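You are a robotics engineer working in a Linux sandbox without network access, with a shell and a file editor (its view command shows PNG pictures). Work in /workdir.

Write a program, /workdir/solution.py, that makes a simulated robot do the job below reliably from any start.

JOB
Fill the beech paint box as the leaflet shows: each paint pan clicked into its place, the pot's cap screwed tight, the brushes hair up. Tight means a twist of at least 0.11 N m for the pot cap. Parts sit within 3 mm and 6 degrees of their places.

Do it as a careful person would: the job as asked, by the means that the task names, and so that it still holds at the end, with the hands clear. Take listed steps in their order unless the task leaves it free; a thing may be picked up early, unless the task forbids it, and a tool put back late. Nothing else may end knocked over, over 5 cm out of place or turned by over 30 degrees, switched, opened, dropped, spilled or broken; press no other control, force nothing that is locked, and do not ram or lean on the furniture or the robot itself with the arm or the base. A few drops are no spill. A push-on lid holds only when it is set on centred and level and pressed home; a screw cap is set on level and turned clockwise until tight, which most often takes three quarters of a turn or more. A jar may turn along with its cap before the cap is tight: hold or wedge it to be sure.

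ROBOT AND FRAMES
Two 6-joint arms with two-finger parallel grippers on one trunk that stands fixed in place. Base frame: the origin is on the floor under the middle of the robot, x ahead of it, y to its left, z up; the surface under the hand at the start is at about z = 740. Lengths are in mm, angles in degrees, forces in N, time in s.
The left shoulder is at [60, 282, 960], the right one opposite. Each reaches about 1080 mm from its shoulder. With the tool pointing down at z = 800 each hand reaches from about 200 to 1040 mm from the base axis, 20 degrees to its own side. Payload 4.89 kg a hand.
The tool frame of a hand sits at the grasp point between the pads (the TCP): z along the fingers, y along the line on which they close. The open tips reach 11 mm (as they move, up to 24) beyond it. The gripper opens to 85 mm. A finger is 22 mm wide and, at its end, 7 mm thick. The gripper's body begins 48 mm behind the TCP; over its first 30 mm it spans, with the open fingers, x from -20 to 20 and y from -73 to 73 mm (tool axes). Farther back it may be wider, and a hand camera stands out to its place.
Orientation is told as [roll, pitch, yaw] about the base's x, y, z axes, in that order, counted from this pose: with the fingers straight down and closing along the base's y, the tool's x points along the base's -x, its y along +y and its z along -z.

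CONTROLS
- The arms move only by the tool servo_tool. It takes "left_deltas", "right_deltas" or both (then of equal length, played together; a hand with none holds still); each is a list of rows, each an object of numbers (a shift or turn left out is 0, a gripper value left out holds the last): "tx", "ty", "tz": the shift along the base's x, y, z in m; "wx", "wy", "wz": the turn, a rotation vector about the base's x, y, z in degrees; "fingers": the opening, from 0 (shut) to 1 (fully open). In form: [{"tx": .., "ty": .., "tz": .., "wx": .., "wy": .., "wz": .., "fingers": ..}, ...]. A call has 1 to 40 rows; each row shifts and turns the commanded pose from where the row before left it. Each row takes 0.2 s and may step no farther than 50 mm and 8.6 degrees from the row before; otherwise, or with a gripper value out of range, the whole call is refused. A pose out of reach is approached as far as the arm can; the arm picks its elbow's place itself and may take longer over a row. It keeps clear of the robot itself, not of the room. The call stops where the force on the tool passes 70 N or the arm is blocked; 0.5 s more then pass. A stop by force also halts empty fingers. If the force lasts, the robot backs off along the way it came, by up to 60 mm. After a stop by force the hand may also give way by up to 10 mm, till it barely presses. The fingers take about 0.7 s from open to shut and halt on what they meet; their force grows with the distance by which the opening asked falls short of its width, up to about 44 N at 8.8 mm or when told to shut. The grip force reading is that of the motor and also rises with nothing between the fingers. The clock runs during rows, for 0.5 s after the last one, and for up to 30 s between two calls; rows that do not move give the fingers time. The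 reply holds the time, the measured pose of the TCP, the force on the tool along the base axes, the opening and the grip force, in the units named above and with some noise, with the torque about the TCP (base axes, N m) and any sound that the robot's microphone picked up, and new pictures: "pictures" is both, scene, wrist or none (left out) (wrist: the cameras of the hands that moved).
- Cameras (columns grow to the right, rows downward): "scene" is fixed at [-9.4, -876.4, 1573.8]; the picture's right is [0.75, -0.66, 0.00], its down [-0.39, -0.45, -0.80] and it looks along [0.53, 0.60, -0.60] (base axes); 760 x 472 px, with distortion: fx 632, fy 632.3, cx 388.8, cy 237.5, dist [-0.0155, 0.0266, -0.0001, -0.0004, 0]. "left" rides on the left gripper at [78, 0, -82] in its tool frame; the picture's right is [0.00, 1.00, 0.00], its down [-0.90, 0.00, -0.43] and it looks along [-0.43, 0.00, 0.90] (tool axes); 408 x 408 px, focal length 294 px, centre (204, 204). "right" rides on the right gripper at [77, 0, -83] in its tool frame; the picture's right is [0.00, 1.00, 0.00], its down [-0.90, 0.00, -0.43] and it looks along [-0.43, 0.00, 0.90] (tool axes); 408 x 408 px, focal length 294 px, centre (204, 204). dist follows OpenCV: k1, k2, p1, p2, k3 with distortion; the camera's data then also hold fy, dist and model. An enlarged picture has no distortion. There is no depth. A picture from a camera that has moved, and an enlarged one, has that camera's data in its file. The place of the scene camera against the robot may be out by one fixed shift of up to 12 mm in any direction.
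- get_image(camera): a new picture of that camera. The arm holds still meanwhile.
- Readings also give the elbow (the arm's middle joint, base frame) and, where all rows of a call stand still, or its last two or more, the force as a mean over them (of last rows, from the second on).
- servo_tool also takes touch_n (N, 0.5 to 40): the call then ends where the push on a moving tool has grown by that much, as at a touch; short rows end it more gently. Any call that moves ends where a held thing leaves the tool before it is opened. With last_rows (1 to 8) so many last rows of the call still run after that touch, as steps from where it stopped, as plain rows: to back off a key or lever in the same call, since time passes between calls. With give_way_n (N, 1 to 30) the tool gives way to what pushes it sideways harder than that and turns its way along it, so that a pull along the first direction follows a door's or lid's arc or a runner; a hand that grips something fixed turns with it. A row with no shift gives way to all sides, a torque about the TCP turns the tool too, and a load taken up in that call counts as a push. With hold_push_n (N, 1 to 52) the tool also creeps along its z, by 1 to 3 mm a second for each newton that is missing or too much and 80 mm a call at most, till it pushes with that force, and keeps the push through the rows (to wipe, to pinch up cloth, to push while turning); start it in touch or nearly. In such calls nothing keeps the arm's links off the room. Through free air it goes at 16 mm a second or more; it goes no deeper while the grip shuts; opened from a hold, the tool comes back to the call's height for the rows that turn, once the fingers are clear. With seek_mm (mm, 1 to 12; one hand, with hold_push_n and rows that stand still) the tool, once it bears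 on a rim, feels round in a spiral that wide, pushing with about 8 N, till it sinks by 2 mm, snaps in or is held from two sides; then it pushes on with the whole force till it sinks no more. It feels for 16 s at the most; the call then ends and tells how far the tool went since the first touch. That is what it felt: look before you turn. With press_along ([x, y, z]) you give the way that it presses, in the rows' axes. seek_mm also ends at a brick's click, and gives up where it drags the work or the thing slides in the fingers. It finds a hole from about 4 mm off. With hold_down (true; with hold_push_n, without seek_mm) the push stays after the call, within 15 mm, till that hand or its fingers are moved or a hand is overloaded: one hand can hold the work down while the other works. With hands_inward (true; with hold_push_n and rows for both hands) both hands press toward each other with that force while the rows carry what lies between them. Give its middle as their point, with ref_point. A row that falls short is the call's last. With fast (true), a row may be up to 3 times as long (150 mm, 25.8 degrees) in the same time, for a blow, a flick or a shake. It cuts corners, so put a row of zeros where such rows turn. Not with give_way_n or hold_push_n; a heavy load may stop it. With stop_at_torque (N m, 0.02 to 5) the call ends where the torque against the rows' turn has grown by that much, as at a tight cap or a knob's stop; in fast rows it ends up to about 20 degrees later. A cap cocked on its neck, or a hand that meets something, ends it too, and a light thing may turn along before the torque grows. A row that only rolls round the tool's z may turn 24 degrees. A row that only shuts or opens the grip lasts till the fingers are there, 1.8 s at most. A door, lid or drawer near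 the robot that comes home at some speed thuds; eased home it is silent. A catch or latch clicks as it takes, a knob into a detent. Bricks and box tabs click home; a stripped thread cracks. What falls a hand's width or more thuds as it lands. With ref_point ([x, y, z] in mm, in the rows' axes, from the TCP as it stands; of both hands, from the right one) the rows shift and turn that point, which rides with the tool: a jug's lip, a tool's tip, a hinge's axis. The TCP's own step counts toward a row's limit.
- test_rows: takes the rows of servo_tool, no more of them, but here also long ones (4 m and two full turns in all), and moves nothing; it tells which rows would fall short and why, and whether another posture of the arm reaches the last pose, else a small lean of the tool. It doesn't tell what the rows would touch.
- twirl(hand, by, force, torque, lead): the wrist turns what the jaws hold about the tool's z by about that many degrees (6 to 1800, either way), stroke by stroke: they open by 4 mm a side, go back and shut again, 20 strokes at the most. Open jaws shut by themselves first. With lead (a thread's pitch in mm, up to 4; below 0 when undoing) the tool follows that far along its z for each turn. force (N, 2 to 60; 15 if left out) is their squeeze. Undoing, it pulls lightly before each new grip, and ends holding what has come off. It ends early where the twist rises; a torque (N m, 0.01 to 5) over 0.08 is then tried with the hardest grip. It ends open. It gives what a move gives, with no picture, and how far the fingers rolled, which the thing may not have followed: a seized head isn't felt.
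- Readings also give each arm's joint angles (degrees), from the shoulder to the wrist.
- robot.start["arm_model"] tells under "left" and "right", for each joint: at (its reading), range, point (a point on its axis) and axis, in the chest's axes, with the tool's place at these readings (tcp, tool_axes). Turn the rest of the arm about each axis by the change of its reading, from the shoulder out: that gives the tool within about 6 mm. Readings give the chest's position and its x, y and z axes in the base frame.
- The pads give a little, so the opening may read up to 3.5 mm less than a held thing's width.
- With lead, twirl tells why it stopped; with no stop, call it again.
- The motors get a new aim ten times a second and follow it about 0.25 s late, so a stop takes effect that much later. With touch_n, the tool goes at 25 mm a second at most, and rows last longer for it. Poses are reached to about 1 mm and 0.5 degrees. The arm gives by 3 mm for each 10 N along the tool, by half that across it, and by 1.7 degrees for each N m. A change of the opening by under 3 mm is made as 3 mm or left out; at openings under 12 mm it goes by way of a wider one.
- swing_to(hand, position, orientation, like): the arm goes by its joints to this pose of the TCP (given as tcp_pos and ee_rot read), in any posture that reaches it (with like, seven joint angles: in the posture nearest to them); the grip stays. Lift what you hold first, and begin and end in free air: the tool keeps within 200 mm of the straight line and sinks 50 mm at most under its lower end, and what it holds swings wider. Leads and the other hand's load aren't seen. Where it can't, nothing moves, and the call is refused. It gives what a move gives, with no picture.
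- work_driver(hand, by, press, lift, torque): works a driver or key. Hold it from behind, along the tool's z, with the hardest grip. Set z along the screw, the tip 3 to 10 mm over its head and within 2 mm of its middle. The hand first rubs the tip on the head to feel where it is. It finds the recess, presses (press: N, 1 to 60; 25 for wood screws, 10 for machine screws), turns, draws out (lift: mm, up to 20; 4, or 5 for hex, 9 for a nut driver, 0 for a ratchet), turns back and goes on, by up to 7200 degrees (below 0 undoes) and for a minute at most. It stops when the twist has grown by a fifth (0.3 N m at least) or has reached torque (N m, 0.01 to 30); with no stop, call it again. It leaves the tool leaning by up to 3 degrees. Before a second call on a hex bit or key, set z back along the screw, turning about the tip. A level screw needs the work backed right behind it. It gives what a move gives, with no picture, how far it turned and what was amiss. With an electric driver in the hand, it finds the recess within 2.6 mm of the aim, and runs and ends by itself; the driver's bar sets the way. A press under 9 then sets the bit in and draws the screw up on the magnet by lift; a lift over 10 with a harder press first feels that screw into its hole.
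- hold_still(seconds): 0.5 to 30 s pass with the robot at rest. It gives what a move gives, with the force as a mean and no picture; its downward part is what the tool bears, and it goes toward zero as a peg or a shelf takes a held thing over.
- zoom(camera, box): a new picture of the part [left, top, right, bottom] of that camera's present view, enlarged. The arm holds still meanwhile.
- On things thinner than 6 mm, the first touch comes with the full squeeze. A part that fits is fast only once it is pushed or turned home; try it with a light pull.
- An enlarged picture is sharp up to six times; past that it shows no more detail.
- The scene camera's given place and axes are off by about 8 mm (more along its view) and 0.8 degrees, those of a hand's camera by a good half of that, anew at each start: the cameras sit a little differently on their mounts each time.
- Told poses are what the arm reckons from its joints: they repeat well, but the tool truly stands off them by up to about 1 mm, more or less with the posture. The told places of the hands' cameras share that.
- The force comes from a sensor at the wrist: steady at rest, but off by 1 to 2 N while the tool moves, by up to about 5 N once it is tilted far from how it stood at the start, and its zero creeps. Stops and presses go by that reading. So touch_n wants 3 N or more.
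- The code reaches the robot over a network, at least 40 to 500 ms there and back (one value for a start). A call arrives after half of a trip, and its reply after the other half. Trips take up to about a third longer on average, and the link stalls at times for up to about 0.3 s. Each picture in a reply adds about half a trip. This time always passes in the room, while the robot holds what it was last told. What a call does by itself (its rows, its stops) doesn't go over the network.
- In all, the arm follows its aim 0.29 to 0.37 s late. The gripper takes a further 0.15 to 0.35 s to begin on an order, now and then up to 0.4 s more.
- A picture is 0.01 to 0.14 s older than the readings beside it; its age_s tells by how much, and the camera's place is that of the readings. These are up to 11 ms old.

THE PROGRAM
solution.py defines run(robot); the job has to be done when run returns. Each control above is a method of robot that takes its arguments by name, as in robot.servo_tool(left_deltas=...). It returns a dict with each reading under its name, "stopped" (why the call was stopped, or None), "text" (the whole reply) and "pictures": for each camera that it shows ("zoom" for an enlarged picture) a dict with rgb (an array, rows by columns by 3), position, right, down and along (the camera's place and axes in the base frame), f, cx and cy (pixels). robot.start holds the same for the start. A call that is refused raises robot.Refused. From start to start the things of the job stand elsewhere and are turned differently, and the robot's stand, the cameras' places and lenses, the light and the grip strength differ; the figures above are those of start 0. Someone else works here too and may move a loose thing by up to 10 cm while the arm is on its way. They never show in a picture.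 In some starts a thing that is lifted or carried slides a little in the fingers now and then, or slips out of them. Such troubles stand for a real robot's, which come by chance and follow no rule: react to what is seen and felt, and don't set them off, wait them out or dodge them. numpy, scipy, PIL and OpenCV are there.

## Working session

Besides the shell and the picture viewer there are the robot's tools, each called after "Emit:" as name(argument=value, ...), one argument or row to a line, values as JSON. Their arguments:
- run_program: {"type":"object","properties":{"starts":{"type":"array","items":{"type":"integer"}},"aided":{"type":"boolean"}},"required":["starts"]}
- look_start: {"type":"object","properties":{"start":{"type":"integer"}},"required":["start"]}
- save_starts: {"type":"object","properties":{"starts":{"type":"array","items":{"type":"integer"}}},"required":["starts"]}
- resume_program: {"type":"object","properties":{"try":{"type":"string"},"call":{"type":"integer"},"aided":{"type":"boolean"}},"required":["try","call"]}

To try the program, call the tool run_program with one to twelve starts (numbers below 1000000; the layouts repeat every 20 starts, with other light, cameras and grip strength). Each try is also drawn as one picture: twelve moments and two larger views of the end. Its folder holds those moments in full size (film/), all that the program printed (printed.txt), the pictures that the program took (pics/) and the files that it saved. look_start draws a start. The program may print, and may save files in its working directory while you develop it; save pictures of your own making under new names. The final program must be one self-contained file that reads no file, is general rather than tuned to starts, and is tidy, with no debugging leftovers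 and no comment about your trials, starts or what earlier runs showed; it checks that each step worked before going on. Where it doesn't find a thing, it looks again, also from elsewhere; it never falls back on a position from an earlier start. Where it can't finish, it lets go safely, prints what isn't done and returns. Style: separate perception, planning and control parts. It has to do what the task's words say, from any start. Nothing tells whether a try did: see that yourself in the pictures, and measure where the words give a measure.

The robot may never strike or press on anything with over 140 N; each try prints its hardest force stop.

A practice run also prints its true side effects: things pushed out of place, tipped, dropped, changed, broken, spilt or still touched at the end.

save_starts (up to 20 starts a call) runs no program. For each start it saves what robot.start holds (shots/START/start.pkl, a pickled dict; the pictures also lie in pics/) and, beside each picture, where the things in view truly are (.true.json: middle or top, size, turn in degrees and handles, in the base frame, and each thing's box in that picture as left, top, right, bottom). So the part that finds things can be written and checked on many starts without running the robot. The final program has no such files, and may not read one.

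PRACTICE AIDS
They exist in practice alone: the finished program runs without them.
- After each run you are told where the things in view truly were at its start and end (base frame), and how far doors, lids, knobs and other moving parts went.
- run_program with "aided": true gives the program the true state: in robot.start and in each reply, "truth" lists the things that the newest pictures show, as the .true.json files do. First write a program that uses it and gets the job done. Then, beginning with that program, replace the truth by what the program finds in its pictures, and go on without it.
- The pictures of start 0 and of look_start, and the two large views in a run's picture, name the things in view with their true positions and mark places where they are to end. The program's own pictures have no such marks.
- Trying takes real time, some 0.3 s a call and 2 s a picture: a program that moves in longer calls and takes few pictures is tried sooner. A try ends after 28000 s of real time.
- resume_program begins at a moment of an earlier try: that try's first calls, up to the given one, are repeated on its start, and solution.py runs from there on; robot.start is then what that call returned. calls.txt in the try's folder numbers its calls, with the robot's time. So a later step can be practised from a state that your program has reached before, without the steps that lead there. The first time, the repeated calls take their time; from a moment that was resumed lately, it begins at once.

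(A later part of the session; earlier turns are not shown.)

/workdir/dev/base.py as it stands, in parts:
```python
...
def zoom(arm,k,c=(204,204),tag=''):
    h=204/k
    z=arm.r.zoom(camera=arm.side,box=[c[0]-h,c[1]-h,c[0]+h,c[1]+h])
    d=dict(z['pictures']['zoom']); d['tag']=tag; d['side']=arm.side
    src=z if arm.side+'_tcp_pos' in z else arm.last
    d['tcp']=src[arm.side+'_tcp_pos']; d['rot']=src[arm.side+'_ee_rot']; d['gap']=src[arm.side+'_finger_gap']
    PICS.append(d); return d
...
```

```bash
cd /workdir; cat dev/t75.py; cat dev/t74.py; python3 dev/t75.py m032a runs/032_start12{0,1,2,3,4}; python3 dev/t75.py m032b runs/032_start12{5,6,7,8,9}; python3 dev/t74.py 032; ls viz | tail
```

```text
import sys,glob,numpy as np
from PIL import Image, ImageDraw
runs=sys.argv[2:]; rows=[]
for r in runs:
    f=sorted(glob.glob(f'/workdir/runs/{r}/pics/*.png'),key=lambda x:int(x.split('/')[-1].split('_')[0]))
    ims=[Image.open(x).convert('RGB').resize((400,400),Image.LANCZOS) for x in (f[-5],f[-4],f[-2],f[-1])]
    ImageDraw.Draw(ims[0]).text((5,5),r,fill=(255,255,0))
    rows.append(np.hstack([np.array(i) for i in ims]))
Image.fromarray(np.vstack(rows)).save(f'/workdir/viz/{sys.argv[1]}.png')
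exec(open('/workdir/dev/lib.py').read())
import os
def tn(n): return {'eraser':'block eraser','dish':'mixing dish','pot':'square water pot','cap':'pot cap'}.get(n,n.replace(' pan',' paint pan').replace(' brush',' paintbrush'))
for r in sorted(glob.glob(f'/workdir/runs/{sys.argv[1]}_*')):
    n=os.path.basename(r)
    try: D,P=load_run(n)
    except Exception as e: print(n,'no data'); continue
    last={}; out=[]; box=np.zeros(3)
    for i,d in enumerate(D['pics']):
        for t in d['truth'] or []:
            c=np.array(t['centre']); nm=t['name']
            if nm in last and norm(c-last[nm][1])>1.9:
                tags={tn(D['pics'][k]['tag']) for k in range(last[nm][0],i+1)}
                if nm not in tags: out.append(f"   {nm} p{last[nm][0]}->p{i} [{d['tag']}] by {c-last[nm][1]}")
            last[nm]=(i,c)
    print(n,len(D['pics'])); print('\n'.join(out[:8]),len(out)) if out else None
    del D,P
032_start120 no data
032_start121 no data
032_start122 no data
032_start123 no data
032_start124 no data
032_start125 no data
032_start126 no data
032_start127 no data
032_start128 no data
032_start129 no data
m1.png
m2.png
starts0.png
starts12.png
starts16.png
starts4.png
starts8.png
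tab_a.png
tab_b.png
truths.txtTraceback (most recent call last):
  File "/workdir/dev/t75.py", line 6, in <module>
    ims=[Image.open(x).convert('RGB').resize((400,400),Image.LANCZOS) for x in (f[-5],f[-4],f[-2],f[-1])]
                                                                                ~^^^^
IndexError: list index out of range
Traceback (most recent call last):
  File "/workdir/dev/t75.py", line 6, in <module>
    ims=[Image.open(x).convert('RGB').resize((400,400),Image.LANCZOS) for x in (f[-5],f[-4],f[-2],f[-1])]
                                                                                ~^^^^
IndexError: list index out of range
```

```bash
cd /workdir; python3 dev/t75.py m032a 032_start12{0,1,2,3,4}; python3 dev/t75.py m032b 032_start12{5,6,7,8,9}; ls viz | grep m032; cat dev/t76.py
```

```text
m032a.png
m032b.png
import numpy as np
H=dict(r=(-103.16,59.64),g=(-60.16,59.64),d=(83.02,-35.57),p=(83.0,34.52),e=(-4.1,58.53))
def check(T):
    for s,(b,parts) in T.items():
        a=np.radians(b[2]); R=np.array([[np.cos(a),-np.sin(a)],[np.sin(a),np.cos(a)]])
        print(s,{k:round(float(np.linalg.norm(np.array(v)-b[:2]-R@H[k])),1) for k,v in parts.items()})
if __name__=='__main__': check({
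100:((683,7,101),dict(r=(645,-106),g=(636,-63),d=(702,96),p=(633,81),e=(627,-8))),
101:((595,-56,-87),dict(d=(564,-141),p=(634,-137),e=(654,-49))),
102:((583,57,-162),dict(r=(700,32),g=(658,19),d=(493,65),p=(515,-1),e=(605,2))),
103:((586,30,-90),dict(d=(551,-53),p=(621,-53),e=(645,34))),
104:((458,15,-16),dict(r=(376,102),g=(417,89),d=(528,-42),p=(548,25),e=(471,73))),
105:((518,-24,-64),dict(r=(526,94),g=(545,56),d=(522,-115),p=(586,-84),e=(569,6))),
106:((432,55,178),dict(r=(533,-9),g=(490,-7),d=(350,93),p=(347,23),e=(434,-4))),
107:((464,70,-5),dict(r=(367,138),d=(544,28),p=(550,97),e=(465,129))),
108:((487,-83,-91),dict(d=(450,-166),p=(520,-167),e=(546,-80))),
109:((668,107,-18),dict(r=(587,194),g=(629,181),d=(736,49),p=(758,115),e=(681,163)))})
```

View /workdir/viz/m032a.png

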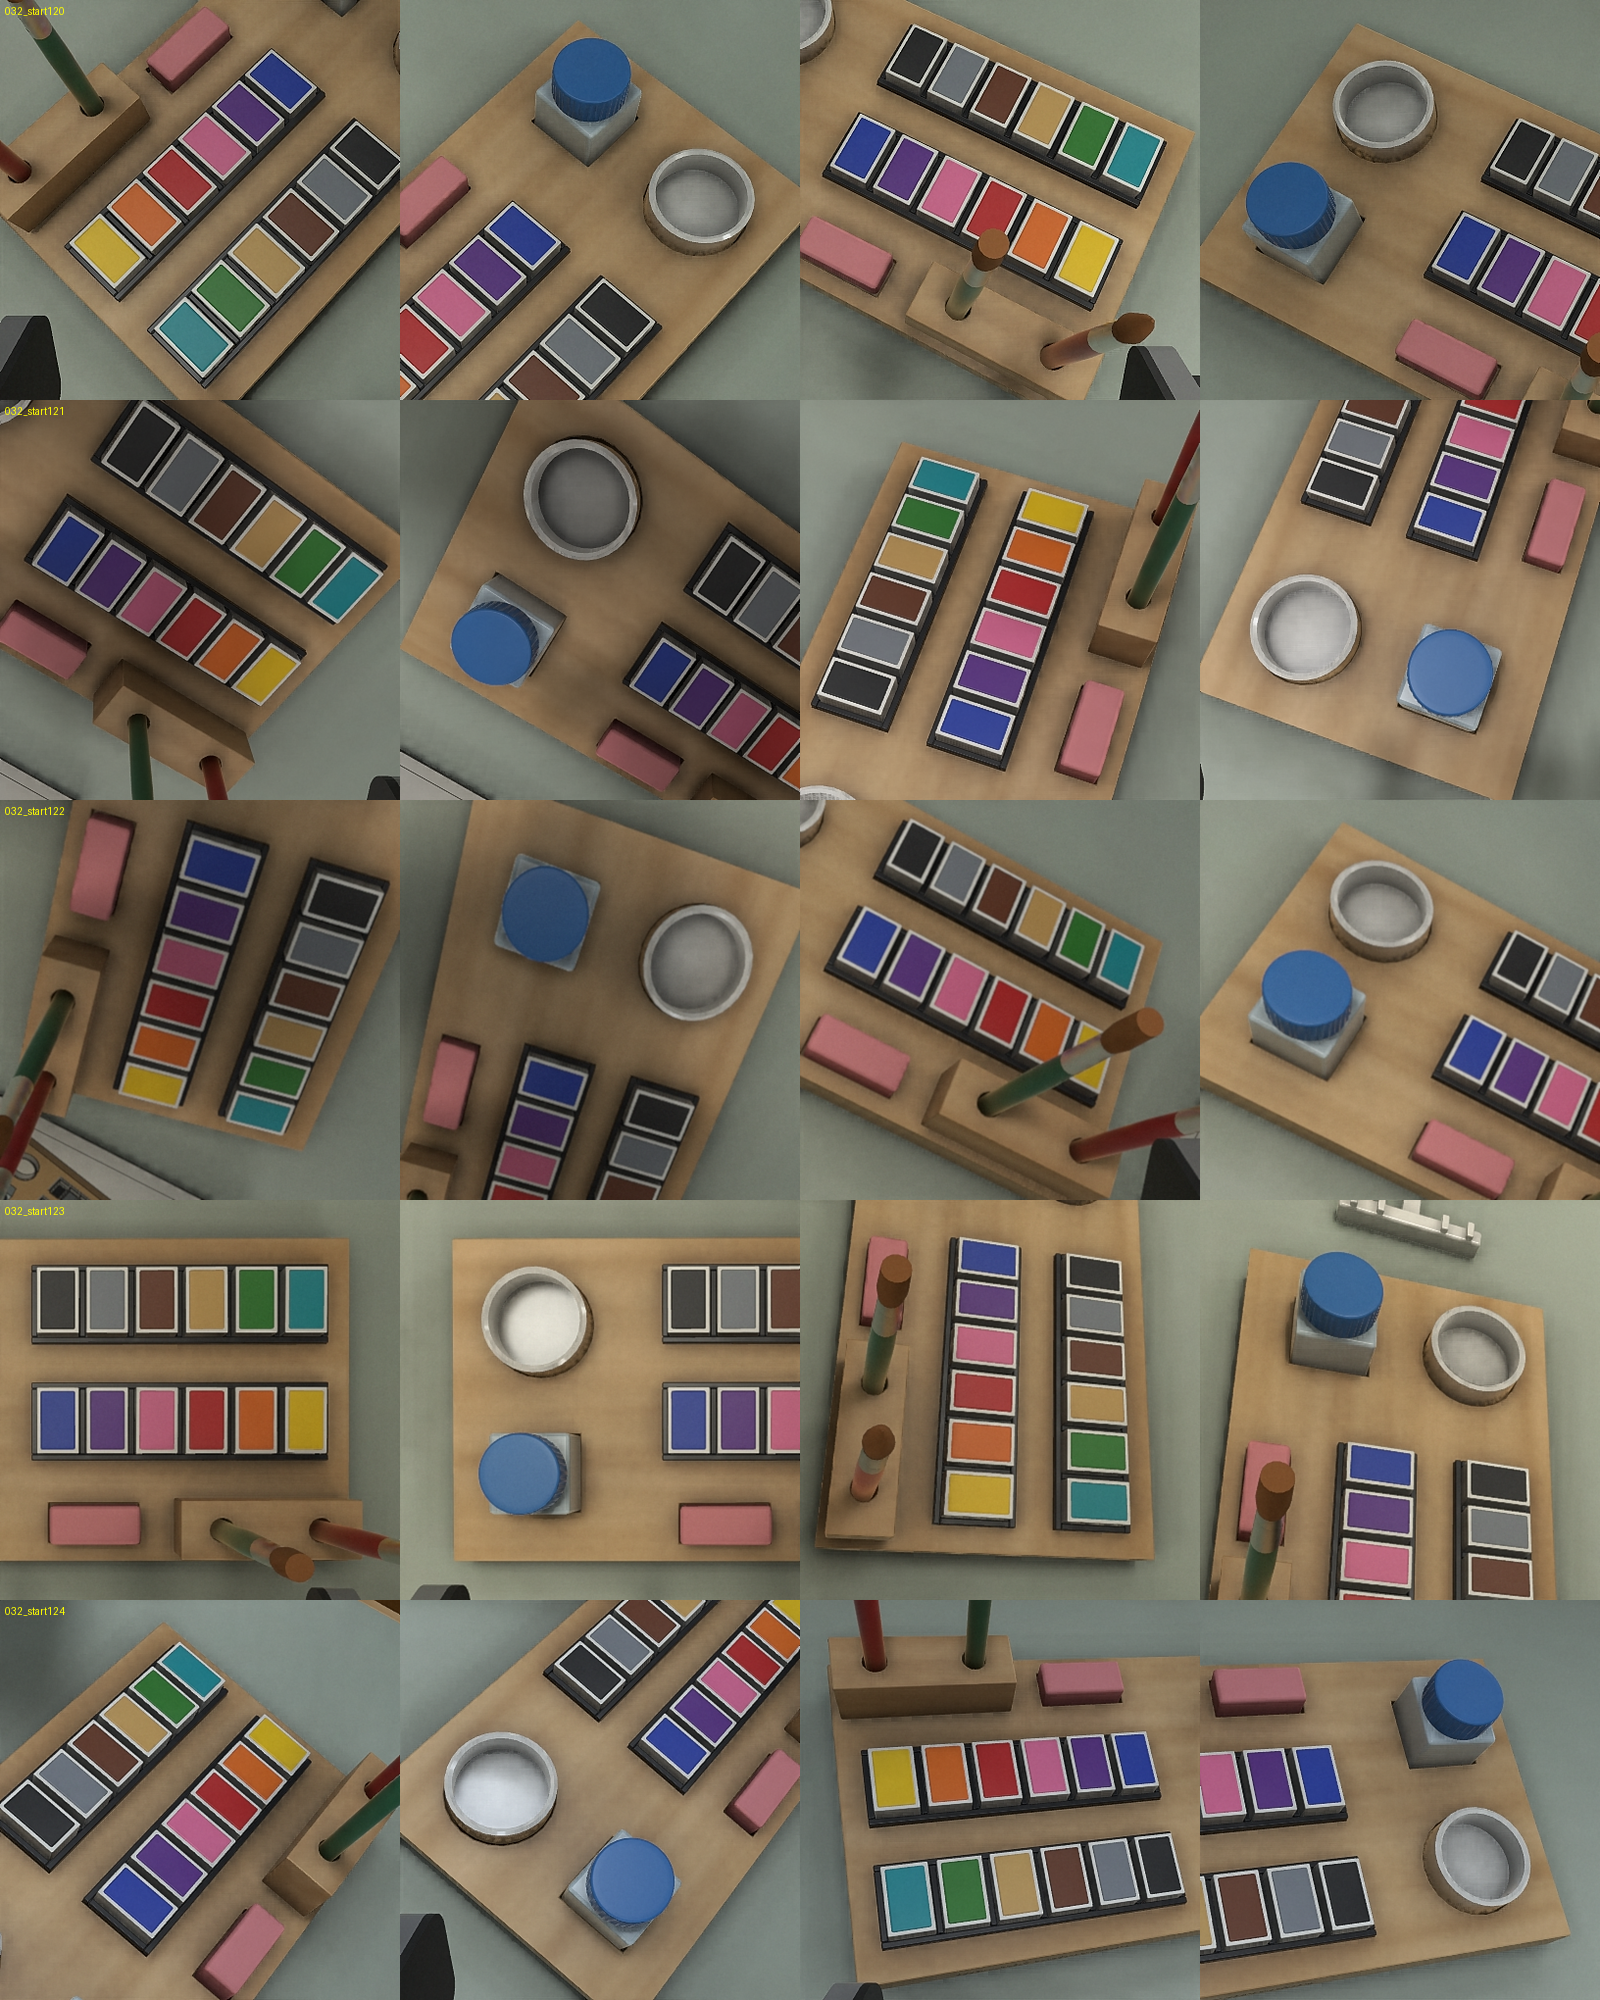

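View /workdir/viz/m032b.png

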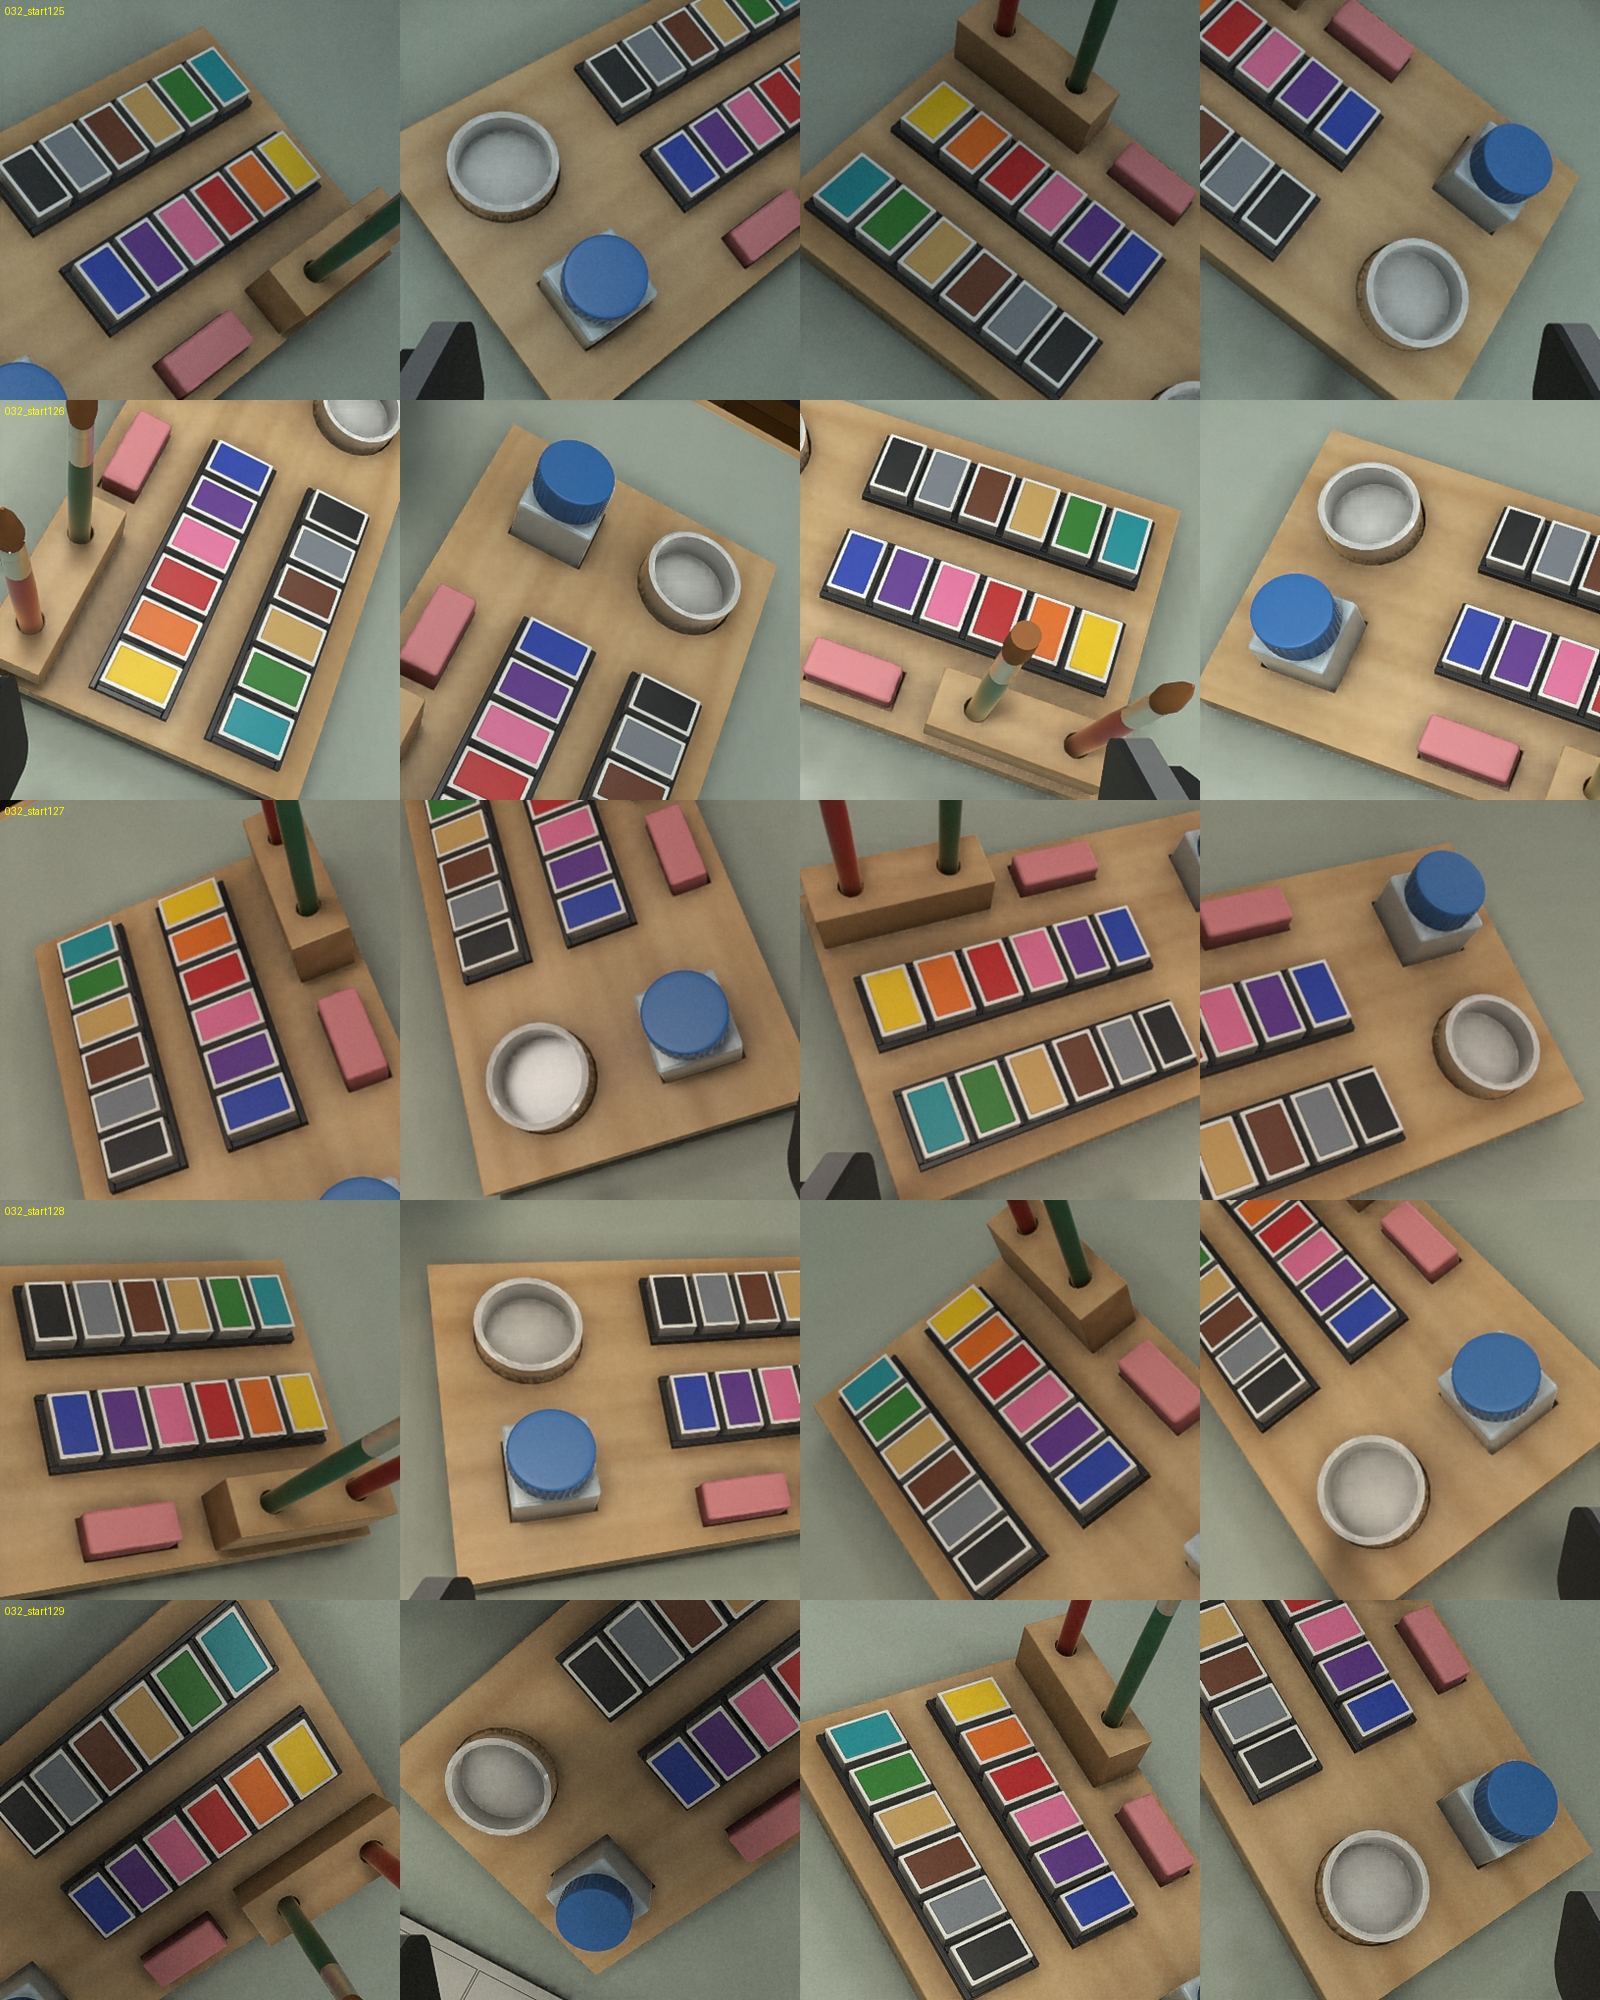

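```bash
cd /workdir; ls runs/032_start126 | head; head -5 runs/032_start126/calls.txt; grep -n "torque" runs/032_start126/calls.txt | cut -c1-260; tail -190 runs/032_start126/calls.txt | cut -c1-200 | head -170
```

```text
calls.txt
film
film.png
pics
printed.txt
solution.py
1 1.5 s servo_tool
2 2.5 s servo_tool
3 5.6 s servo_tool
4 7.1 s servo_tool
5 7.2 s zoom
548 673.6 s servo_tool
549 678.0 s servo_tool
550 679.7 s servo_tool
551 680.6 s servo_tool
552 689.4 s servo_tool
553 690.5 s servo_tool
554 691.4 s servo_tool
555 693.4 s servo_tool
556 699.7 s servo_tool
557 702.1 s servo_tool
558 703.4 s servo_tool
559 704.5 s servo_tool
560 704.6 s zoom
561 704.8 s zoom
562 706.6 s servo_tool
563 708.5 s servo_tool
564 708.6 s zoom
565 709.6 s servo_tool
566 712.0 s servo_tool
567 713.5 s servo_tool
568 713.5 s zoom
569 714.8 s servo_tool
570 719.0 s servo_tool
571 719.0 s zoom
572 719.2 s zoom
573 720.8 s servo_tool
574 720.9 s zoom
575 721.1 s zoom
576 722.7 s servo_tool
577 722.8 s zoom
578 723.0 s zoom
579 725.9 s servo_tool
580 727.2 s servo_tool
581 728.3 s servo_tool
582 730.5 s servo_tool
583 735.8 s servo_tool
584 735.9 s zoom
585 736.1 s zoom
586 736.2 s zoom
587 740.4 s servo_tool
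588 740.5 s zoom
589 740.7 s zoom
590 740.8 s zoom
591 744.8 s servo_tool
592 744.9 s zoom
593 745.1 s zoom
594 745.2 s zoom
595 753.3 s servo_tool
596 754.6 s servo_tool
597 760.0 s servo_tool
598 760.0 s zoom
599 761.6 s servo_tool
600 761.7 s zoom
601 762.7 s servo_tool
602 765.0 s servo_tool
603 766.3 s servo_tool
604 766.4 s zoom
605 767.6 s servo_tool
606 773.1 s servo_tool
607 773.2 s zoom
608 773.4 s zoom
609 775.0 s servo_tool
610 775.0 s zoom
611 775.2 s zoom
612 776.8 s servo_tool
613 778.0 s servo_tool
614 778.9 s servo_tool
615 780.4 s servo_tool
616 780.5 s zoom
617 780.7 s zoom
618 782.3 s servo_tool
619 783.5 s servo_tool
620 784.4 s servo_tool
621 786.0 s servo_tool
622 786.0 s zoom
623 786.2 s zoom
624 787.8 s servo_tool
625 789.0 s servo_tool
626 789.9 s servo_tool
627 790.8 s servo_tool
628 795.6 s servo_tool
629 799.2 s servo_tool
630 800.5 s servo_tool
631 801.6 s servo_tool
632 803.7 s servo_tool
633 805.8 s servo_tool
634 805.8 s zoom
635 806.0 s zoom
636 806.1 s zoom
637 809.0 s servo_tool
638 810.9 s servo_tool
639 811.0 s zoom
640 812.0 s servo_tool
641 814.5 s servo_tool
642 816.0 s servo_tool
643 816.1 s zoom
644 817.3 s servo_tool
645 822.8 s servo_tool
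646 822.9 s zoom
647 823.1 s zoom
648 824.7 s servo_tool
649 824.8 s zoom
650 825.0 s zoom
651 826.5 s servo_tool
652 826.6 s zoom
653 826.8 s zoom
654 828.4 s servo_tool
655 829.6 s servo_tool
656 830.5 s servo_tool
657 832.0 s servo_tool
658 832.1 s zoom
659 832.3 s zoom
660 833.9 s servo_tool
661 835.1 s servo_tool
662 836.0 s servo_tool
663 837.5 s servo_tool
664 837.6 s zoom
665 837.8 s zoom
666 839.4 s servo_tool
667 839.5 s zoom
668 839.7 s zoom
669 841.3 s servo_tool
670 842.5 s servo_tool
671 843.4 s servo_tool
672 844.3 s servo_tool
673 849.9 s servo_tool
674 853.2 s servo_tool
675 854.5 s servo_tool
676 855.6 s servo_tool
677 857.8 s servo_tool
678 859.7 s servo_tool
679 859.8 s zoom
680 860.0 s zoom
681 860.1 s zoom
682 863.9 s servo_tool
683 865.8 s servo_tool
684 865.9 s zoom
685 868.7 s servo_tool
686 868.8 s zoom
687 870.9 s servo_tool
688 871.0 s zoom
689 883.4 s servo_tool
690 883.4 s zoom
691 885.4 s servo_tool
692 885.5 s zoom
693 887.6 s servo_tool
694 887.7 s zoom
695 892.3 s servo_tool
696 894.9 s servo_tool
697 894.9 s zoom
698 896.0 s servo_tool
699 898.5 s servo_tool
700 899.8 s servo_tool
701 899.8 s zoom
702 901.1 s servo_tool
703 906.5 s servo_tool
704 906.6 s zoom
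705 906.8 s zoom
706 908.4 s servo_tool
707 908.5 s zoom
708 908.7 s zoom
709 911.7 s servo_tool
710 912.8 s servo_tool
711 913.9 s servo_tool
712 915.9 s servo_tool
713 921.7 s servo_tool
714 921.8 s zoom
715 922.0 s zoom
716 922.1 s zoom
717 924.7 s servo_tool
```

```bash
cd /workdir; ls runs/032_start126/pics | grep png | tail -75 | tr '\n' ' '; cat dev/resume.py; cat dev/debug.py; cat dev/mont.py
```

```text
621_zoom.png 623_zoom.png 624_zoom.png 626_zoom.png 627_zoom.png 633_zoom.png 634_zoom.png 635_zoom.png 638_zoom.png 639_zoom.png 640_zoom.png 642_zoom.png 643_zoom.png 644_zoom.png 648_zoom.png 650_zoom.png 654_zoom.png 657_zoom.png 658_zoom.png 660_zoom.png 661_zoom.png 667_zoom.png 668_zoom.png 673_zoom.png 674_zoom.png 685_zoom.png 686_zoom.png 687_zoom.png 690_zoom.png 694_zoom.png 698_zoom.png 699_zoom.png 701_zoom.png 702_zoom.png 704_zoom.png 705_zoom.png 710_zoom.png 711_zoom.png 716_zoom.png 717_zoom.png 719_zoom.png 720_zoom.png 731_zoom.png 732_zoom.png 733_zoom.png 736_zoom.png 739_zoom.png 741_zoom.png 743_zoom.png 745_zoom.png 747_zoom.png 750_zoom.png 754_zoom.png 757_zoom.png 758_zoom.png 760_zoom.png 761_zoom.png 768_zoom.png 769_zoom.png 770_zoom.png 772_zoom.png 773_zoom.png 774_zoom.png 776_zoom.png 777_zoom.png 778_zoom.png 780_zoom.png 781_zoom.png 782_zoom.png 784_zoom.png 785_zoom.png 786_zoom.png 788_zoom.png 789_zoom.png 790_zoom.png # usage: resume.py RUN TAG [exp.py]  -> builds solution.py that resumes at that checkpoint
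import sys,pickle,base64,zlib,subprocess
C=pickle.load(open(f'/workdir/runs/{sys.argv[1]}/check.pkl','rb'))
k=[k for k,c in C.items() if c['tag'].startswith(sys.argv[2])][0]
open('/workdir/dev/_res.py','w').write(f'''
import base64 as _b, zlib as _z
_C=_pk.loads(_z.decompress(_b.b64decode({base64.b64encode(zlib.compress(pickle.dumps(C[k])))!r})))
def EXP(job):
    try: job.fill_box()
    finally: job.finish()
def MAIN(robot):
    CALLS[0]={k}; EXP(restore(_Count(robot),_C))
''')
subprocess.run(['/workdir/dev/build.sh','dev/debug.py','dev/_res.py']+sys.argv[3:]); print('call',k)


# ---- development only ----
import pickle as _pk, time as _tm, traceback as _tb
np.set_printoptions(precision=2,suppress=True,linewidth=200)
PICS=[]; TAG=['']; TRUTH=[None]
def P6(T): return np.r_[T[:3,3],rotvec(T)]
_STREAM=open('data.stream','wb')
_look=Arm.look
def _look2(self,point=None,width=None):
    p=_look(self,point,width); p.index=len(PICS); w=WORLD[0]
    PICS.append(0); _pk.dump(dict(rgb=p.rgb.astype(np.uint8),told=p.told,f=p.told_focus,centre=p.centre,gap=p.gap,side=self.side,mount=self.eye.mount,error=self.eye.error,scale=self.eye.scale,doubt=self.eye.doubt,middle=self.eye.middle,tt=self.eye.table_tint,truth=TRUTH[0],tag=TAG[0],tcp=self.pose,point=point,width=width,held=self.held,source=self.source,thing=self.thing and self.thing.name,box=w.box,table=w.table,leaflet=w.leaflet,rests=dict(w.brush_rests),things={t.name:(t.pose,t.done) for t in w.things},lost=[t.name for t in w.things if t.lost]),_STREAM); _STREAM.flush()
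    return p
Arm.look=_look2
WORLD=[]
_winit=World.__init__
def _winit2(self,*a,**k): _winit(self,*a,**k); WORLD[:]=[self]
World.__init__=_winit2
CLOCK=[0,None,0]
_read=Arm.read
def _read2(self,reply):
    _read(self,reply); CLOCK[0]=reply['clock']; CLOCK[1]=reply; self.reply=reply
Arm.read=_read2
_LOG=open('log.txt','w')
def log(*a):
    print(f'[{CLOCK[0]:.0f}s p{len(PICS)}]',*a,file=_LOG,flush=True)
def brief(arm,tag=''):
    r=arm.reply; s=arm.side
    log(tag,r[s+'_tcp_pos'],r[s+'_ee_rot'],'F',r[s+'_wrist_force'],'M',r[s+'_moment'],'gap',r[s+'_finger_gap'],r[s+'_grip_force'],'|',(r['stopped'] or '')[:70],r.get('heard',''))
_run=run
def run(robot):
    try: MAIN(robot)
    except Exception: _tb.print_exc()
    finally: dump(); print('cpu',_tm.process_time(),'clock',CLOCK[0],'pics',len(PICS))
MAIN=_run
CALLS=[0]; CHECK={}
class _Count:
    def __init__(s,r): s.r=r; s.start=r.start; s.Refused=r.Refused
    def __getattr__(s,n):
        f=getattr(s.r,n)
        def g(**k):
            CALLS[0]+=1; r=f(**k); TRUTH[0]=r.get('truth'); return r
        return g
def checkpoint(job,tag):
    w=job.world
    CHECK[CALLS[0]]=dict(tag=tag,sides=w.sides,box=w.box,table=w.table,leaflet=w.leaflet,rests=dict(w.brush_rests),things={t.name:(t.pose,t.done,t.fast,t.lost) for t in w.things},
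        arms=[dict(mount=a.eye.mount,error=a.eye.error,scale=a.eye.scale,doubt=a.eye.doubt,middle=a.eye.middle,tt=a.eye.table_tint,bias=a.bias,busy=a.busy,table=a.table,kin=dict(a.kinematics.__dict__),wide=dict(rgb=np.zeros((408,408,0),np.uint8),position=a.wide.told[:3,3],right=a.wide.told[:3,0],down=a.wide.told[:3,1],along=a.wide.told[:3,2],f=a.wide.told_focus,cx=204,cy=204)) for a in job.mover.arms])
    _pk.dump(CHECK,open('check.pkl','wb')); log('checkpoint',CALLS[0],tag)
_fill=Job.fill_in
def _fill2(self,thing): checkpoint(self,thing.name); _fill(self,thing)
Job.fill_in=_fill2
_insp=Scout.inspect
def _insp2(self,things):
    if len(things)>1: TAG[0]='inspect'; checkpoint(self,'inspect')
    return _insp(self,things)
Scout.inspect=_insp2
def restore(robot,c):
    job=Job.__new__(Job); w=job.world=World(things_in_order(),c['table'],c.get('sides',(-600,560)),c['box'],0.0,c['leaflet'],c['rests']); arms=[]
    for t in w.things: t.pose,t.done,t.fast,t.lost=c['things'][t.name]
    for side,d in zip(('left','right'),c['arms']):
        a=Arm.__new__(Arm); a.robot=robot; a.side=side; a.kinematics=Kinematics.__new__(Kinematics); a.kinematics.__dict__.update(d['kin'])
        a.bias,a.busy,a.table=d['bias'],d['busy'],d['table']; a.thing=a.held=a.source=None; a.heard=''; a.barred=[]
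        a.eye=Eye(d['mount'],d['error'],d['scale'],d['doubt'],d['middle'],d['tt']); a.read(robot.start); a.wide=Picture(d['wide'],a.eye,85); arms.append(a)
    job.mover=Mover(w,arms); job.scout=Scout(w,job.mover); job.handler=Handler(w,job.mover); job.scout.survey=lambda:None
    return job
def named(w,n): return [t for t in w.things if t.name.startswith(n)][0]
MAIN=lambda robot:_run(_Count(robot))
def true_name(t): return {'eraser':'block eraser','dish':'mixing dish','pot':'square water pot','cap':'pot cap'}.get(t.name,t.name.replace(' pan',' paint pan').replace(' brush',' paintbrush'))
_exam=Scout.examine
def _exam2(self,thing,middle,reach):
    _exam(self,thing,middle,reach)
    for x in TRUTH[0] or []:
        if x['name']==true_name(thing): log('   true',x['centre'],'tilt',x.get('tilt'),'in box',apply(inverse(self.world.box),x['centre']).round(),'lost' if thing.lost else '')
Scout.examine=_exam2
import sys
from PIL import Image, ImageDraw
out=sys.argv[1]; cols=int(sys.argv[2]); sc=float(sys.argv[3]); fs=sys.argv[4:]
ims=[Image.open(f).convert('RGB') for f in fs]
ims=[i.resize((int(i.width*sc),int(i.height*sc)),Image.LANCZOS) for i in ims]
w=max(i.width for i in ims); h=max(i.height for i in ims)
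W=Image.new('RGB',(w*cols,h*((len(ims)+cols-1)//cols)))
for k,i in enumerate(ims):
    ImageDraw.Draw(i).text((2,2),fs[k].split('/')[-1][:-4],fill=(255,255,0))
    W.paste(i,(w*(k%cols),h*(k//cols)))
W.save(out)
```

```bash
cd /workdir; P=runs/032_start126/pics; python3 dev/mont.py viz/m126.png 4 0.75 $P/{690,694,698,699,701,702,704,705,710,711,750,754,757,758,760,761}_zoom.png; python3 -c "
from PIL import Image; print(Image.open('viz/m126.png').size)"
```

```text
(1224, 1224)
```

View /workdir/viz/m126.png

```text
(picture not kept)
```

```bash
cd /workdir; cat > solution.py <<'EOF'
import numpy as np
from PIL import Image
def run(robot):
    r=robot.start
    def show(t,r): print(t,r['right_tcp_pos'],r['right_ee_rot'],'F',r['right_wrist_force'],'M',r['right_moment'],r['right_joint angles'],r['right_elbow'],r['stopped'])
    show('start',r)
    r=robot.servo_tool(right_deltas=[{'tz':-0.003}]*11,touch_n=4); show('feel',r); print(r['text'][:900])
    r=robot.hold_still(seconds=1); show('still',r)
    r=robot.servo_tool(right_deltas=[{'tz':-0.003}]*11,touch_n=10); show('firm',r); print(r['text'][:900])
    r=robot.hold_still(seconds=1); show('still',r)
    robot.get_image(camera='scene')
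    robot.zoom(camera='scene',box=[250,120,500,280])
    robot.zoom(camera='right',box=[150,250,250,350])
EOF
```

```text
(no output)
```

Emit:
resume_program(
  try="032_start126",
  call=611,
)

```text
start 126: the program ran to its end; ended at 785 s after 7 calls; force stops 0; side effects: paint brush green is still touched; picture: runs/033_start126/film.png
truly, at the start (base frame, mm): beech paint box middle [429.0, 57.0, 763.0], turned 179.0 degrees; red paintbrush middle [524.0, -135.0, 756.0], turned 155.0 degrees; green paintbrush middle [569.0, -153.0, 756.0], turned -21.0 degrees; mixing dish middle [426.0, -257.0, 748.0], turned 99.0 degrees; square water pot middle [656.0, -21.0, 762.0], turned -23.0 degrees; block eraser middle [652.0, -253.0, 748.0], turned 25.0 degrees; yellow paint pan middle [559.0, 179.0, 745.0], turned -99.0 degrees; orange paint pan middle [436.0, 202.0, 745.0], turned -84.0 degrees; red paint pan middle [456.0, 508.0, 745.0], turned 53.0 degrees; pink paint pan middle [459.0, 338.0, 745.0], turned -24.0 degrees; purple paint pan middle [511.0, 207.0, 745.0], turned -91.0 degrees; blue paint pan middle [623.0, 462.0, 745.0], turned -144.0 degrees; teal paint pan middle [642.0, 325.0, 745.0], turned 100.0 degrees; green paint pan middle [697.0, 289.0, 745.0], turned 126.0 degrees; beige paint pan middle [798.0, 534.0, 745.0], turned 17.0 degrees; brown paint pan middle [562.0, 269.0, 745.0], turned 36.0 degrees
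truly, at the end (base frame, mm): beech paint box middle [432.0, 57.0, 763.0], turned 179.0 degrees; yellow paint pan middle [533.0, 46.0, 766.0], turned 179.0 degrees; orange paint pan middle [510.0, 46.0, 766.0], turned -1.0 degrees; red paint pan middle [488.0, 46.0, 766.0], turned -1.0 degrees; pink paint pan middle [465.0, 46.0, 766.0], turned -1.0 degrees; blue paint pan middle [419.0, 47.0, 766.0], turned 179.0 degrees; teal paint pan middle [534.0, 101.0, 766.0], turned -1.0 degrees; green paint pan middle [511.0, 101.0, 766.0], turned 179.0 degrees; beige paint pan middle [488.0, 101.0, 766.0], turned -1.0 degrees; brown paint pan middle [465.0, 101.0, 766.0], turned 0.0 degrees; grey paint pan middle [443.0, 102.0, 766.0], turned 179.0 degrees; leaflet middle [840.0, 139.0, 873.0], turned -89.0 degrees
start [401.9, -481.0, 1020.1] [0.0, -0.2, 0.0] F [-1.2, -1.1, -0.6] M [0.16, -0.15, -0.01] [-32.9, -22.4, 0.0, 125.8, 103.6, 89.9, -32.9] [-72.0, -325.9, 1352.9] None
feel [402.0, -481.0, 987.4] [0.0, -0.2, 0.0] F [-1.3, -1.1, 0.5] M [0.16, -0.17, -0.02] [-32.9, -20.8, 0.0, 129.9, 109.2, 89.9, -32.9] [-62.9, -332.0, 1357.2] None
clock: 778.2
left_tcp_pos: [495.3, -20.2, 851.4]
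left_ee_rot: [-0.4, 63.0, -80.7]
left_wrist_force: [1.0, 3.0, 0.8]
left_moment: [-0.35, 0.2, 0.25]
left_finger_gap: 8.6
left_grip_force: 34.1
left_joint angles: [44.6, 60.4, 0.0, 48.1, 50.5, 121.3, -18.2]
left_elbow: [318.1, 155.9, 1170.0]
right_tcp_pos: [402.0, -481.0, 987.4]
right_ee_rot: [0.0, -0.2, 0.0]
right_wrist_force: [-1.3, -1.1, 0.5]
right_moment: [0.16, -0.17, -0.02]
right_finger_gap: 84.6
right_grip_force: 0.1
right_joint angles: [-32.9, -20.8, 0.0, 129.9, 109.2, 89.9, -32.9]
right_elbow: [-62.9, -332.0, 1357.2]
right joints allow a turn about the tool's z of: [200.0, -140.0]
chest position: [0.0, -0.0, 960.0]
chest axes: [[1.0, 0.0, 0.0], [0.0, 1.0, 0.0], [0.0, 0.0, 1.0]]
still [402.0, -481.0, 987.4] [0.0, -0.2, 0.0] F [-1.3, -1.2, 0.5] M [0.17, -0.16, -0.02] [-32.9, -20.8, 0.0, 129.9, 109.2, 89.9, -32.9] [-62.9, -332.0, 1357.2] None
firm [402.0, -480.9, 954.2] [0.0, -0.2, 0.0] F [-0.9, -0.4, -0.2] M [0.07, -0.1, 0.0] [-32.9, -18.5, 0.0, 133.7, 115.4, 89.9, -32.9] [-49.1, -341.0, 1362.8] None
clock: 782.7
left_tcp_pos: [495.4, -20.2, 851.4]
left_ee_rot: [-0.4, 63.0, -80.7]
left_wrist_force: [1.0, 3.0, 0.7]
left_moment: [-0.34, 0.2, 0.26]
left_finger_gap: 8.6
left_grip_force: 33.8
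left_joint angles: [44.6, 60.4, 0.0, 48.1, 50.5, 121.3, -18.2]
left_elbow: [318.1, 155.9, 1170.0]
right_tcp_pos: [402.0, -480.9, 954.2]
right_ee_rot: [0.0, -0.2, 0.0]
right_wrist_force: [-0.9, -0.4, -0.2]
right_moment: [0.07, -0.1, 0.0]
right_finger_gap: 84.6
right_grip_force: 0.0
right_joint angles: [-32.9, -18.5, 0.0, 133.7, 115.4, 89.9, -32.9]
right_elbow: [-49.1, -341.0, 1362.8]
right joints allow a turn about the tool's z of: [200.0, -140.0]
chest position: [0.0, -0.0, 960.0]
chest axes: [[1.0, 0.0, 0.0], [0.0, 1.0, 0.0], [0.0, 0.0, 1.0]]
still [402.0, -480.9, 954.3] [0.0, -0.2, 0.0] F [-0.9, -0.5, -0.1] M [0.09, -0.11, -0.01] [-32.9, -18.5, 0.0, 133.7, 115.4, 89.9, -32.9] [-50.0, -341.2, 1363.1] None
```

```bash
cd /workdir; sed -i 's/right/left/g' solution.py; cat solution.py | head -8
```

```text
import numpy as np
from PIL import Image
def run(robot):
    r=robot.start
    def show(t,r): print(t,r['left_tcp_pos'],r['left_ee_rot'],'F',r['left_wrist_force'],'M',r['left_moment'],r['left_joint angles'],r['left_elbow'],r['stopped'])
    show('start',r)
    r=robot.servo_tool(left_deltas=[{'tz':-0.003}]*11,touch_n=4); show('feel',r); print(r['text'][:900])
    r=robot.hold_still(seconds=1); show('still',r)
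```

Emit:
resume_program(
  try="032_start126",
  call=611,
)

```text
start 126: the program ran to its end; ended at 781 s after 7 calls; force stops 0; side effects: paint brush green is still touched; picture: runs/034_start126/film.png
truly, at the start (base frame, mm): beech paint box middle [429.0, 57.0, 763.0], turned 179.0 degrees; red paintbrush middle [524.0, -135.0, 756.0], turned 155.0 degrees; green paintbrush middle [569.0, -153.0, 756.0], turned -21.0 degrees; mixing dish middle [426.0, -257.0, 748.0], turned 99.0 degrees; square water pot middle [656.0, -21.0, 762.0], turned -23.0 degrees; block eraser middle [652.0, -253.0, 748.0], turned 25.0 degrees; yellow paint pan middle [559.0, 179.0, 745.0], turned -99.0 degrees; orange paint pan middle [436.0, 202.0, 745.0], turned -84.0 degrees; red paint pan middle [456.0, 508.0, 745.0], turned 53.0 degrees; pink paint pan middle [459.0, 338.0, 745.0], turned -24.0 degrees; purple paint pan middle [511.0, 207.0, 745.0], turned -91.0 degrees; blue paint pan middle [623.0, 462.0, 745.0], turned -144.0 degrees; teal paint pan middle [642.0, 325.0, 745.0], turned 100.0 degrees; green paint pan middle [697.0, 289.0, 745.0], turned 126.0 degrees; beige paint pan middle [798.0, 534.0, 745.0], turned 17.0 degrees; brown paint pan middle [562.0, 269.0, 745.0], turned 36.0 degrees
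truly, at the end (base frame, mm): beech paint box middle [432.0, 57.0, 763.0], turned 179.0 degrees; red paintbrush middle [535.0, -3.0, 829.0], turned 132.0 degrees; green paintbrush middle [493.0, -6.0, 850.0], turned 109.0 degrees; mixing dish middle [349.0, 93.0, 764.0], turned 172.0 degrees; square water pot middle [349.0, 24.0, 770.0], turned 0.0 degrees; block eraser middle [435.0, -1.0, 763.0], turned -1.0 degrees; yellow paint pan middle [533.0, 46.0, 766.0], turned 179.0 degrees; orange paint pan middle [510.0, 46.0, 766.0], turned -1.0 degrees; red paint pan middle [488.0, 46.0, 766.0], turned -1.0 degrees; pink paint pan middle [465.0, 46.0, 766.0], turned -1.0 degrees; purple paint pan middle [442.0, 47.0, 766.0], turned 180.0 degrees; blue paint pan middle [420.0, 47.0, 766.0], turned 179.0 degrees; teal paint pan middle [534.0, 101.0, 766.0], turned -1.0 degrees; green paint pan middle [511.0, 101.0, 766.0], turned 179.0 degrees; beige paint pan middle [488.0, 101.0, 766.0], turned -1.0 degrees; brown paint pan middle [465.0, 101.0, 766.0], turned 0.0 degrees
 pose now lies on the row's line, as far along as the tool got
clock: 776.6
left_tcp_pos: [495.3, -20.3, 845.8]
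left_ee_rot: [-0.4, 63.0, -80.6]
left_wrist_force: [1.4, 3.1, 1.1]
left_moment: [-0.28, 0.25, 0.34]
left_finger_gap: 8.6
left_grip_force: 34.1
left_joint angles: [44.6, 60.7, 0.0, 48.3, 51.1, 121.3, -18.2]
left_elbow: [319.0, 155.0, 1167.9]
right_tcp_pos: [401.8, -480.9, 1020.1]
right_ee_rot: [0.0, -0.2, 0.0]
right_wrist_force: [-1.0, -1.0, -0.3]
right_moment: [0.14, -0.12, -0.01]
right_finger_gap: 84.6
right_grip_force: 0.1
right_joint angles: [-32.9, -22.4, 0.0, 125.8, 103.6, 89.9, -32.9]
right_elbow: [-72.0, -325.9, 1353.0]
left joints allow a turn about the tool's z of: [150.0, -190.0]
chest position: [0.0, -0.0, 960.0]
chest axes: [[1.0, 0.0, 0.0], [0.0, 1.0, 0.0], [0.0, 0.0, 1.0]]
stopped in row 4 (left hand): the force on the tool changed by as much as was asked; the commanded pose now lies on the row's line, as far along as the too
still [495.3, -20.3, 845.8] [-0.4, 63.0, -80.6] F [1.6, 3.0, 0.9] M [-0.31, 0.24, 0.34] [44.6, 60.7, 0.0, 48.3, 51.1, 121.3, -18.2] [319.0, 155.0, 1167.9] None
firm [495.3, -20.4, 845.8] [-0.4, 63.0, -80.6] F [1.2, 3.3, 1.4] M [-0.31, 0.23, 0.31] [44.6, 60.7, 0.0, 48.3, 51.1, 121.3, -18.2] [319.0, 155.0, 1167.9] stopped in row 3 (left hand): the force on the tool changed by as much as was asked; the commanded pose now lies on the row's line, as far along as the tool got
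clock: 779.4
left_tcp_pos: [495.3, -20.4, 845.8]
left_ee_rot: [-0.4, 63.0, -80.6]
left_wrist_force: [1.2, 3.3, 1.4]
left_moment: [-0.31, 0.23, 0.31]
left_finger_gap: 8.6
left_grip_force: 33.5
left_joint angles: [44.6, 60.7, 0.0, 48.3, 51.1, 121.3, -18.2]
left_elbow: [319.0, 155.0, 1167.9]
right_tcp_pos: [401.8, -480.9, 1020.1]
right_ee_rot: [0.0, -0.2, 0.0]
right_wrist_force: [-1.0, -0.9, -0.4]
right_moment: [0.13, -0.12, -0.02]
right_finger_gap: 84.6
right_grip_force: 0.0
right_joint angles: [-32.9, -22.4, 0.0, 125.8, 103.6, 89.9, -32.9]
right_elbow: [-72.0, -325.9, 1353.0]
left joints allow a turn about the tool's z of: [150.0, -190.0]
chest position: [0.0, -0.0, 960.0]
chest axes: [[1.0, 0.0, 0.0], [0.0, 1.0, 0.0], [0.0, 0.0, 1.0]]
stopped in row 3 (left hand): the force on the tool changed by as much as was asked; the commanded pose now lies on the row's line, as far along as the too
still [495.3, -20.5, 845.8] [-0.4, 63.0, -80.6] F [1.3, 3.0, 1.1] M [-0.33, 0.21, 0.29] [44.6, 60.7, 0.0, 48.2, 51.0, 121.3, -18.2] [319.0, 155.0, 1167.9] None
```

```bash
cd /workdir; cat > solution.py <<'EOF'
def run(robot):
    r=robot.start
    def show(t,r): print(t,r['clock'],r['left_tcp_pos'],r['left_ee_rot'],'F',r['left_wrist_force'],'M',r['left_moment'],r['left_finger_gap'],r['stopped'])
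    show('start',r)
    r=robot.servo_tool(left_deltas=[{'tz':-0.003}]*11,touch_n=4); show('feel',r)
    r=robot.servo_tool(left_deltas=[{'tz':-0.003}]*11,touch_n=10); show('firm',r)
    r=robot.servo_tool(left_deltas=[{}]*3, hold_push_n=8, seek_mm=2, press_along=[0, 0, -1]); show('seek',r); print([l for l in r['text'].splitlines() if ':' not in l[:32]])
    r=robot.servo_tool(left_deltas=[{'tz':-0.003}]*11,touch_n=4); show('feel',r)
    robot.get_image(camera='scene')
EOF
```

```text
(no output)
```

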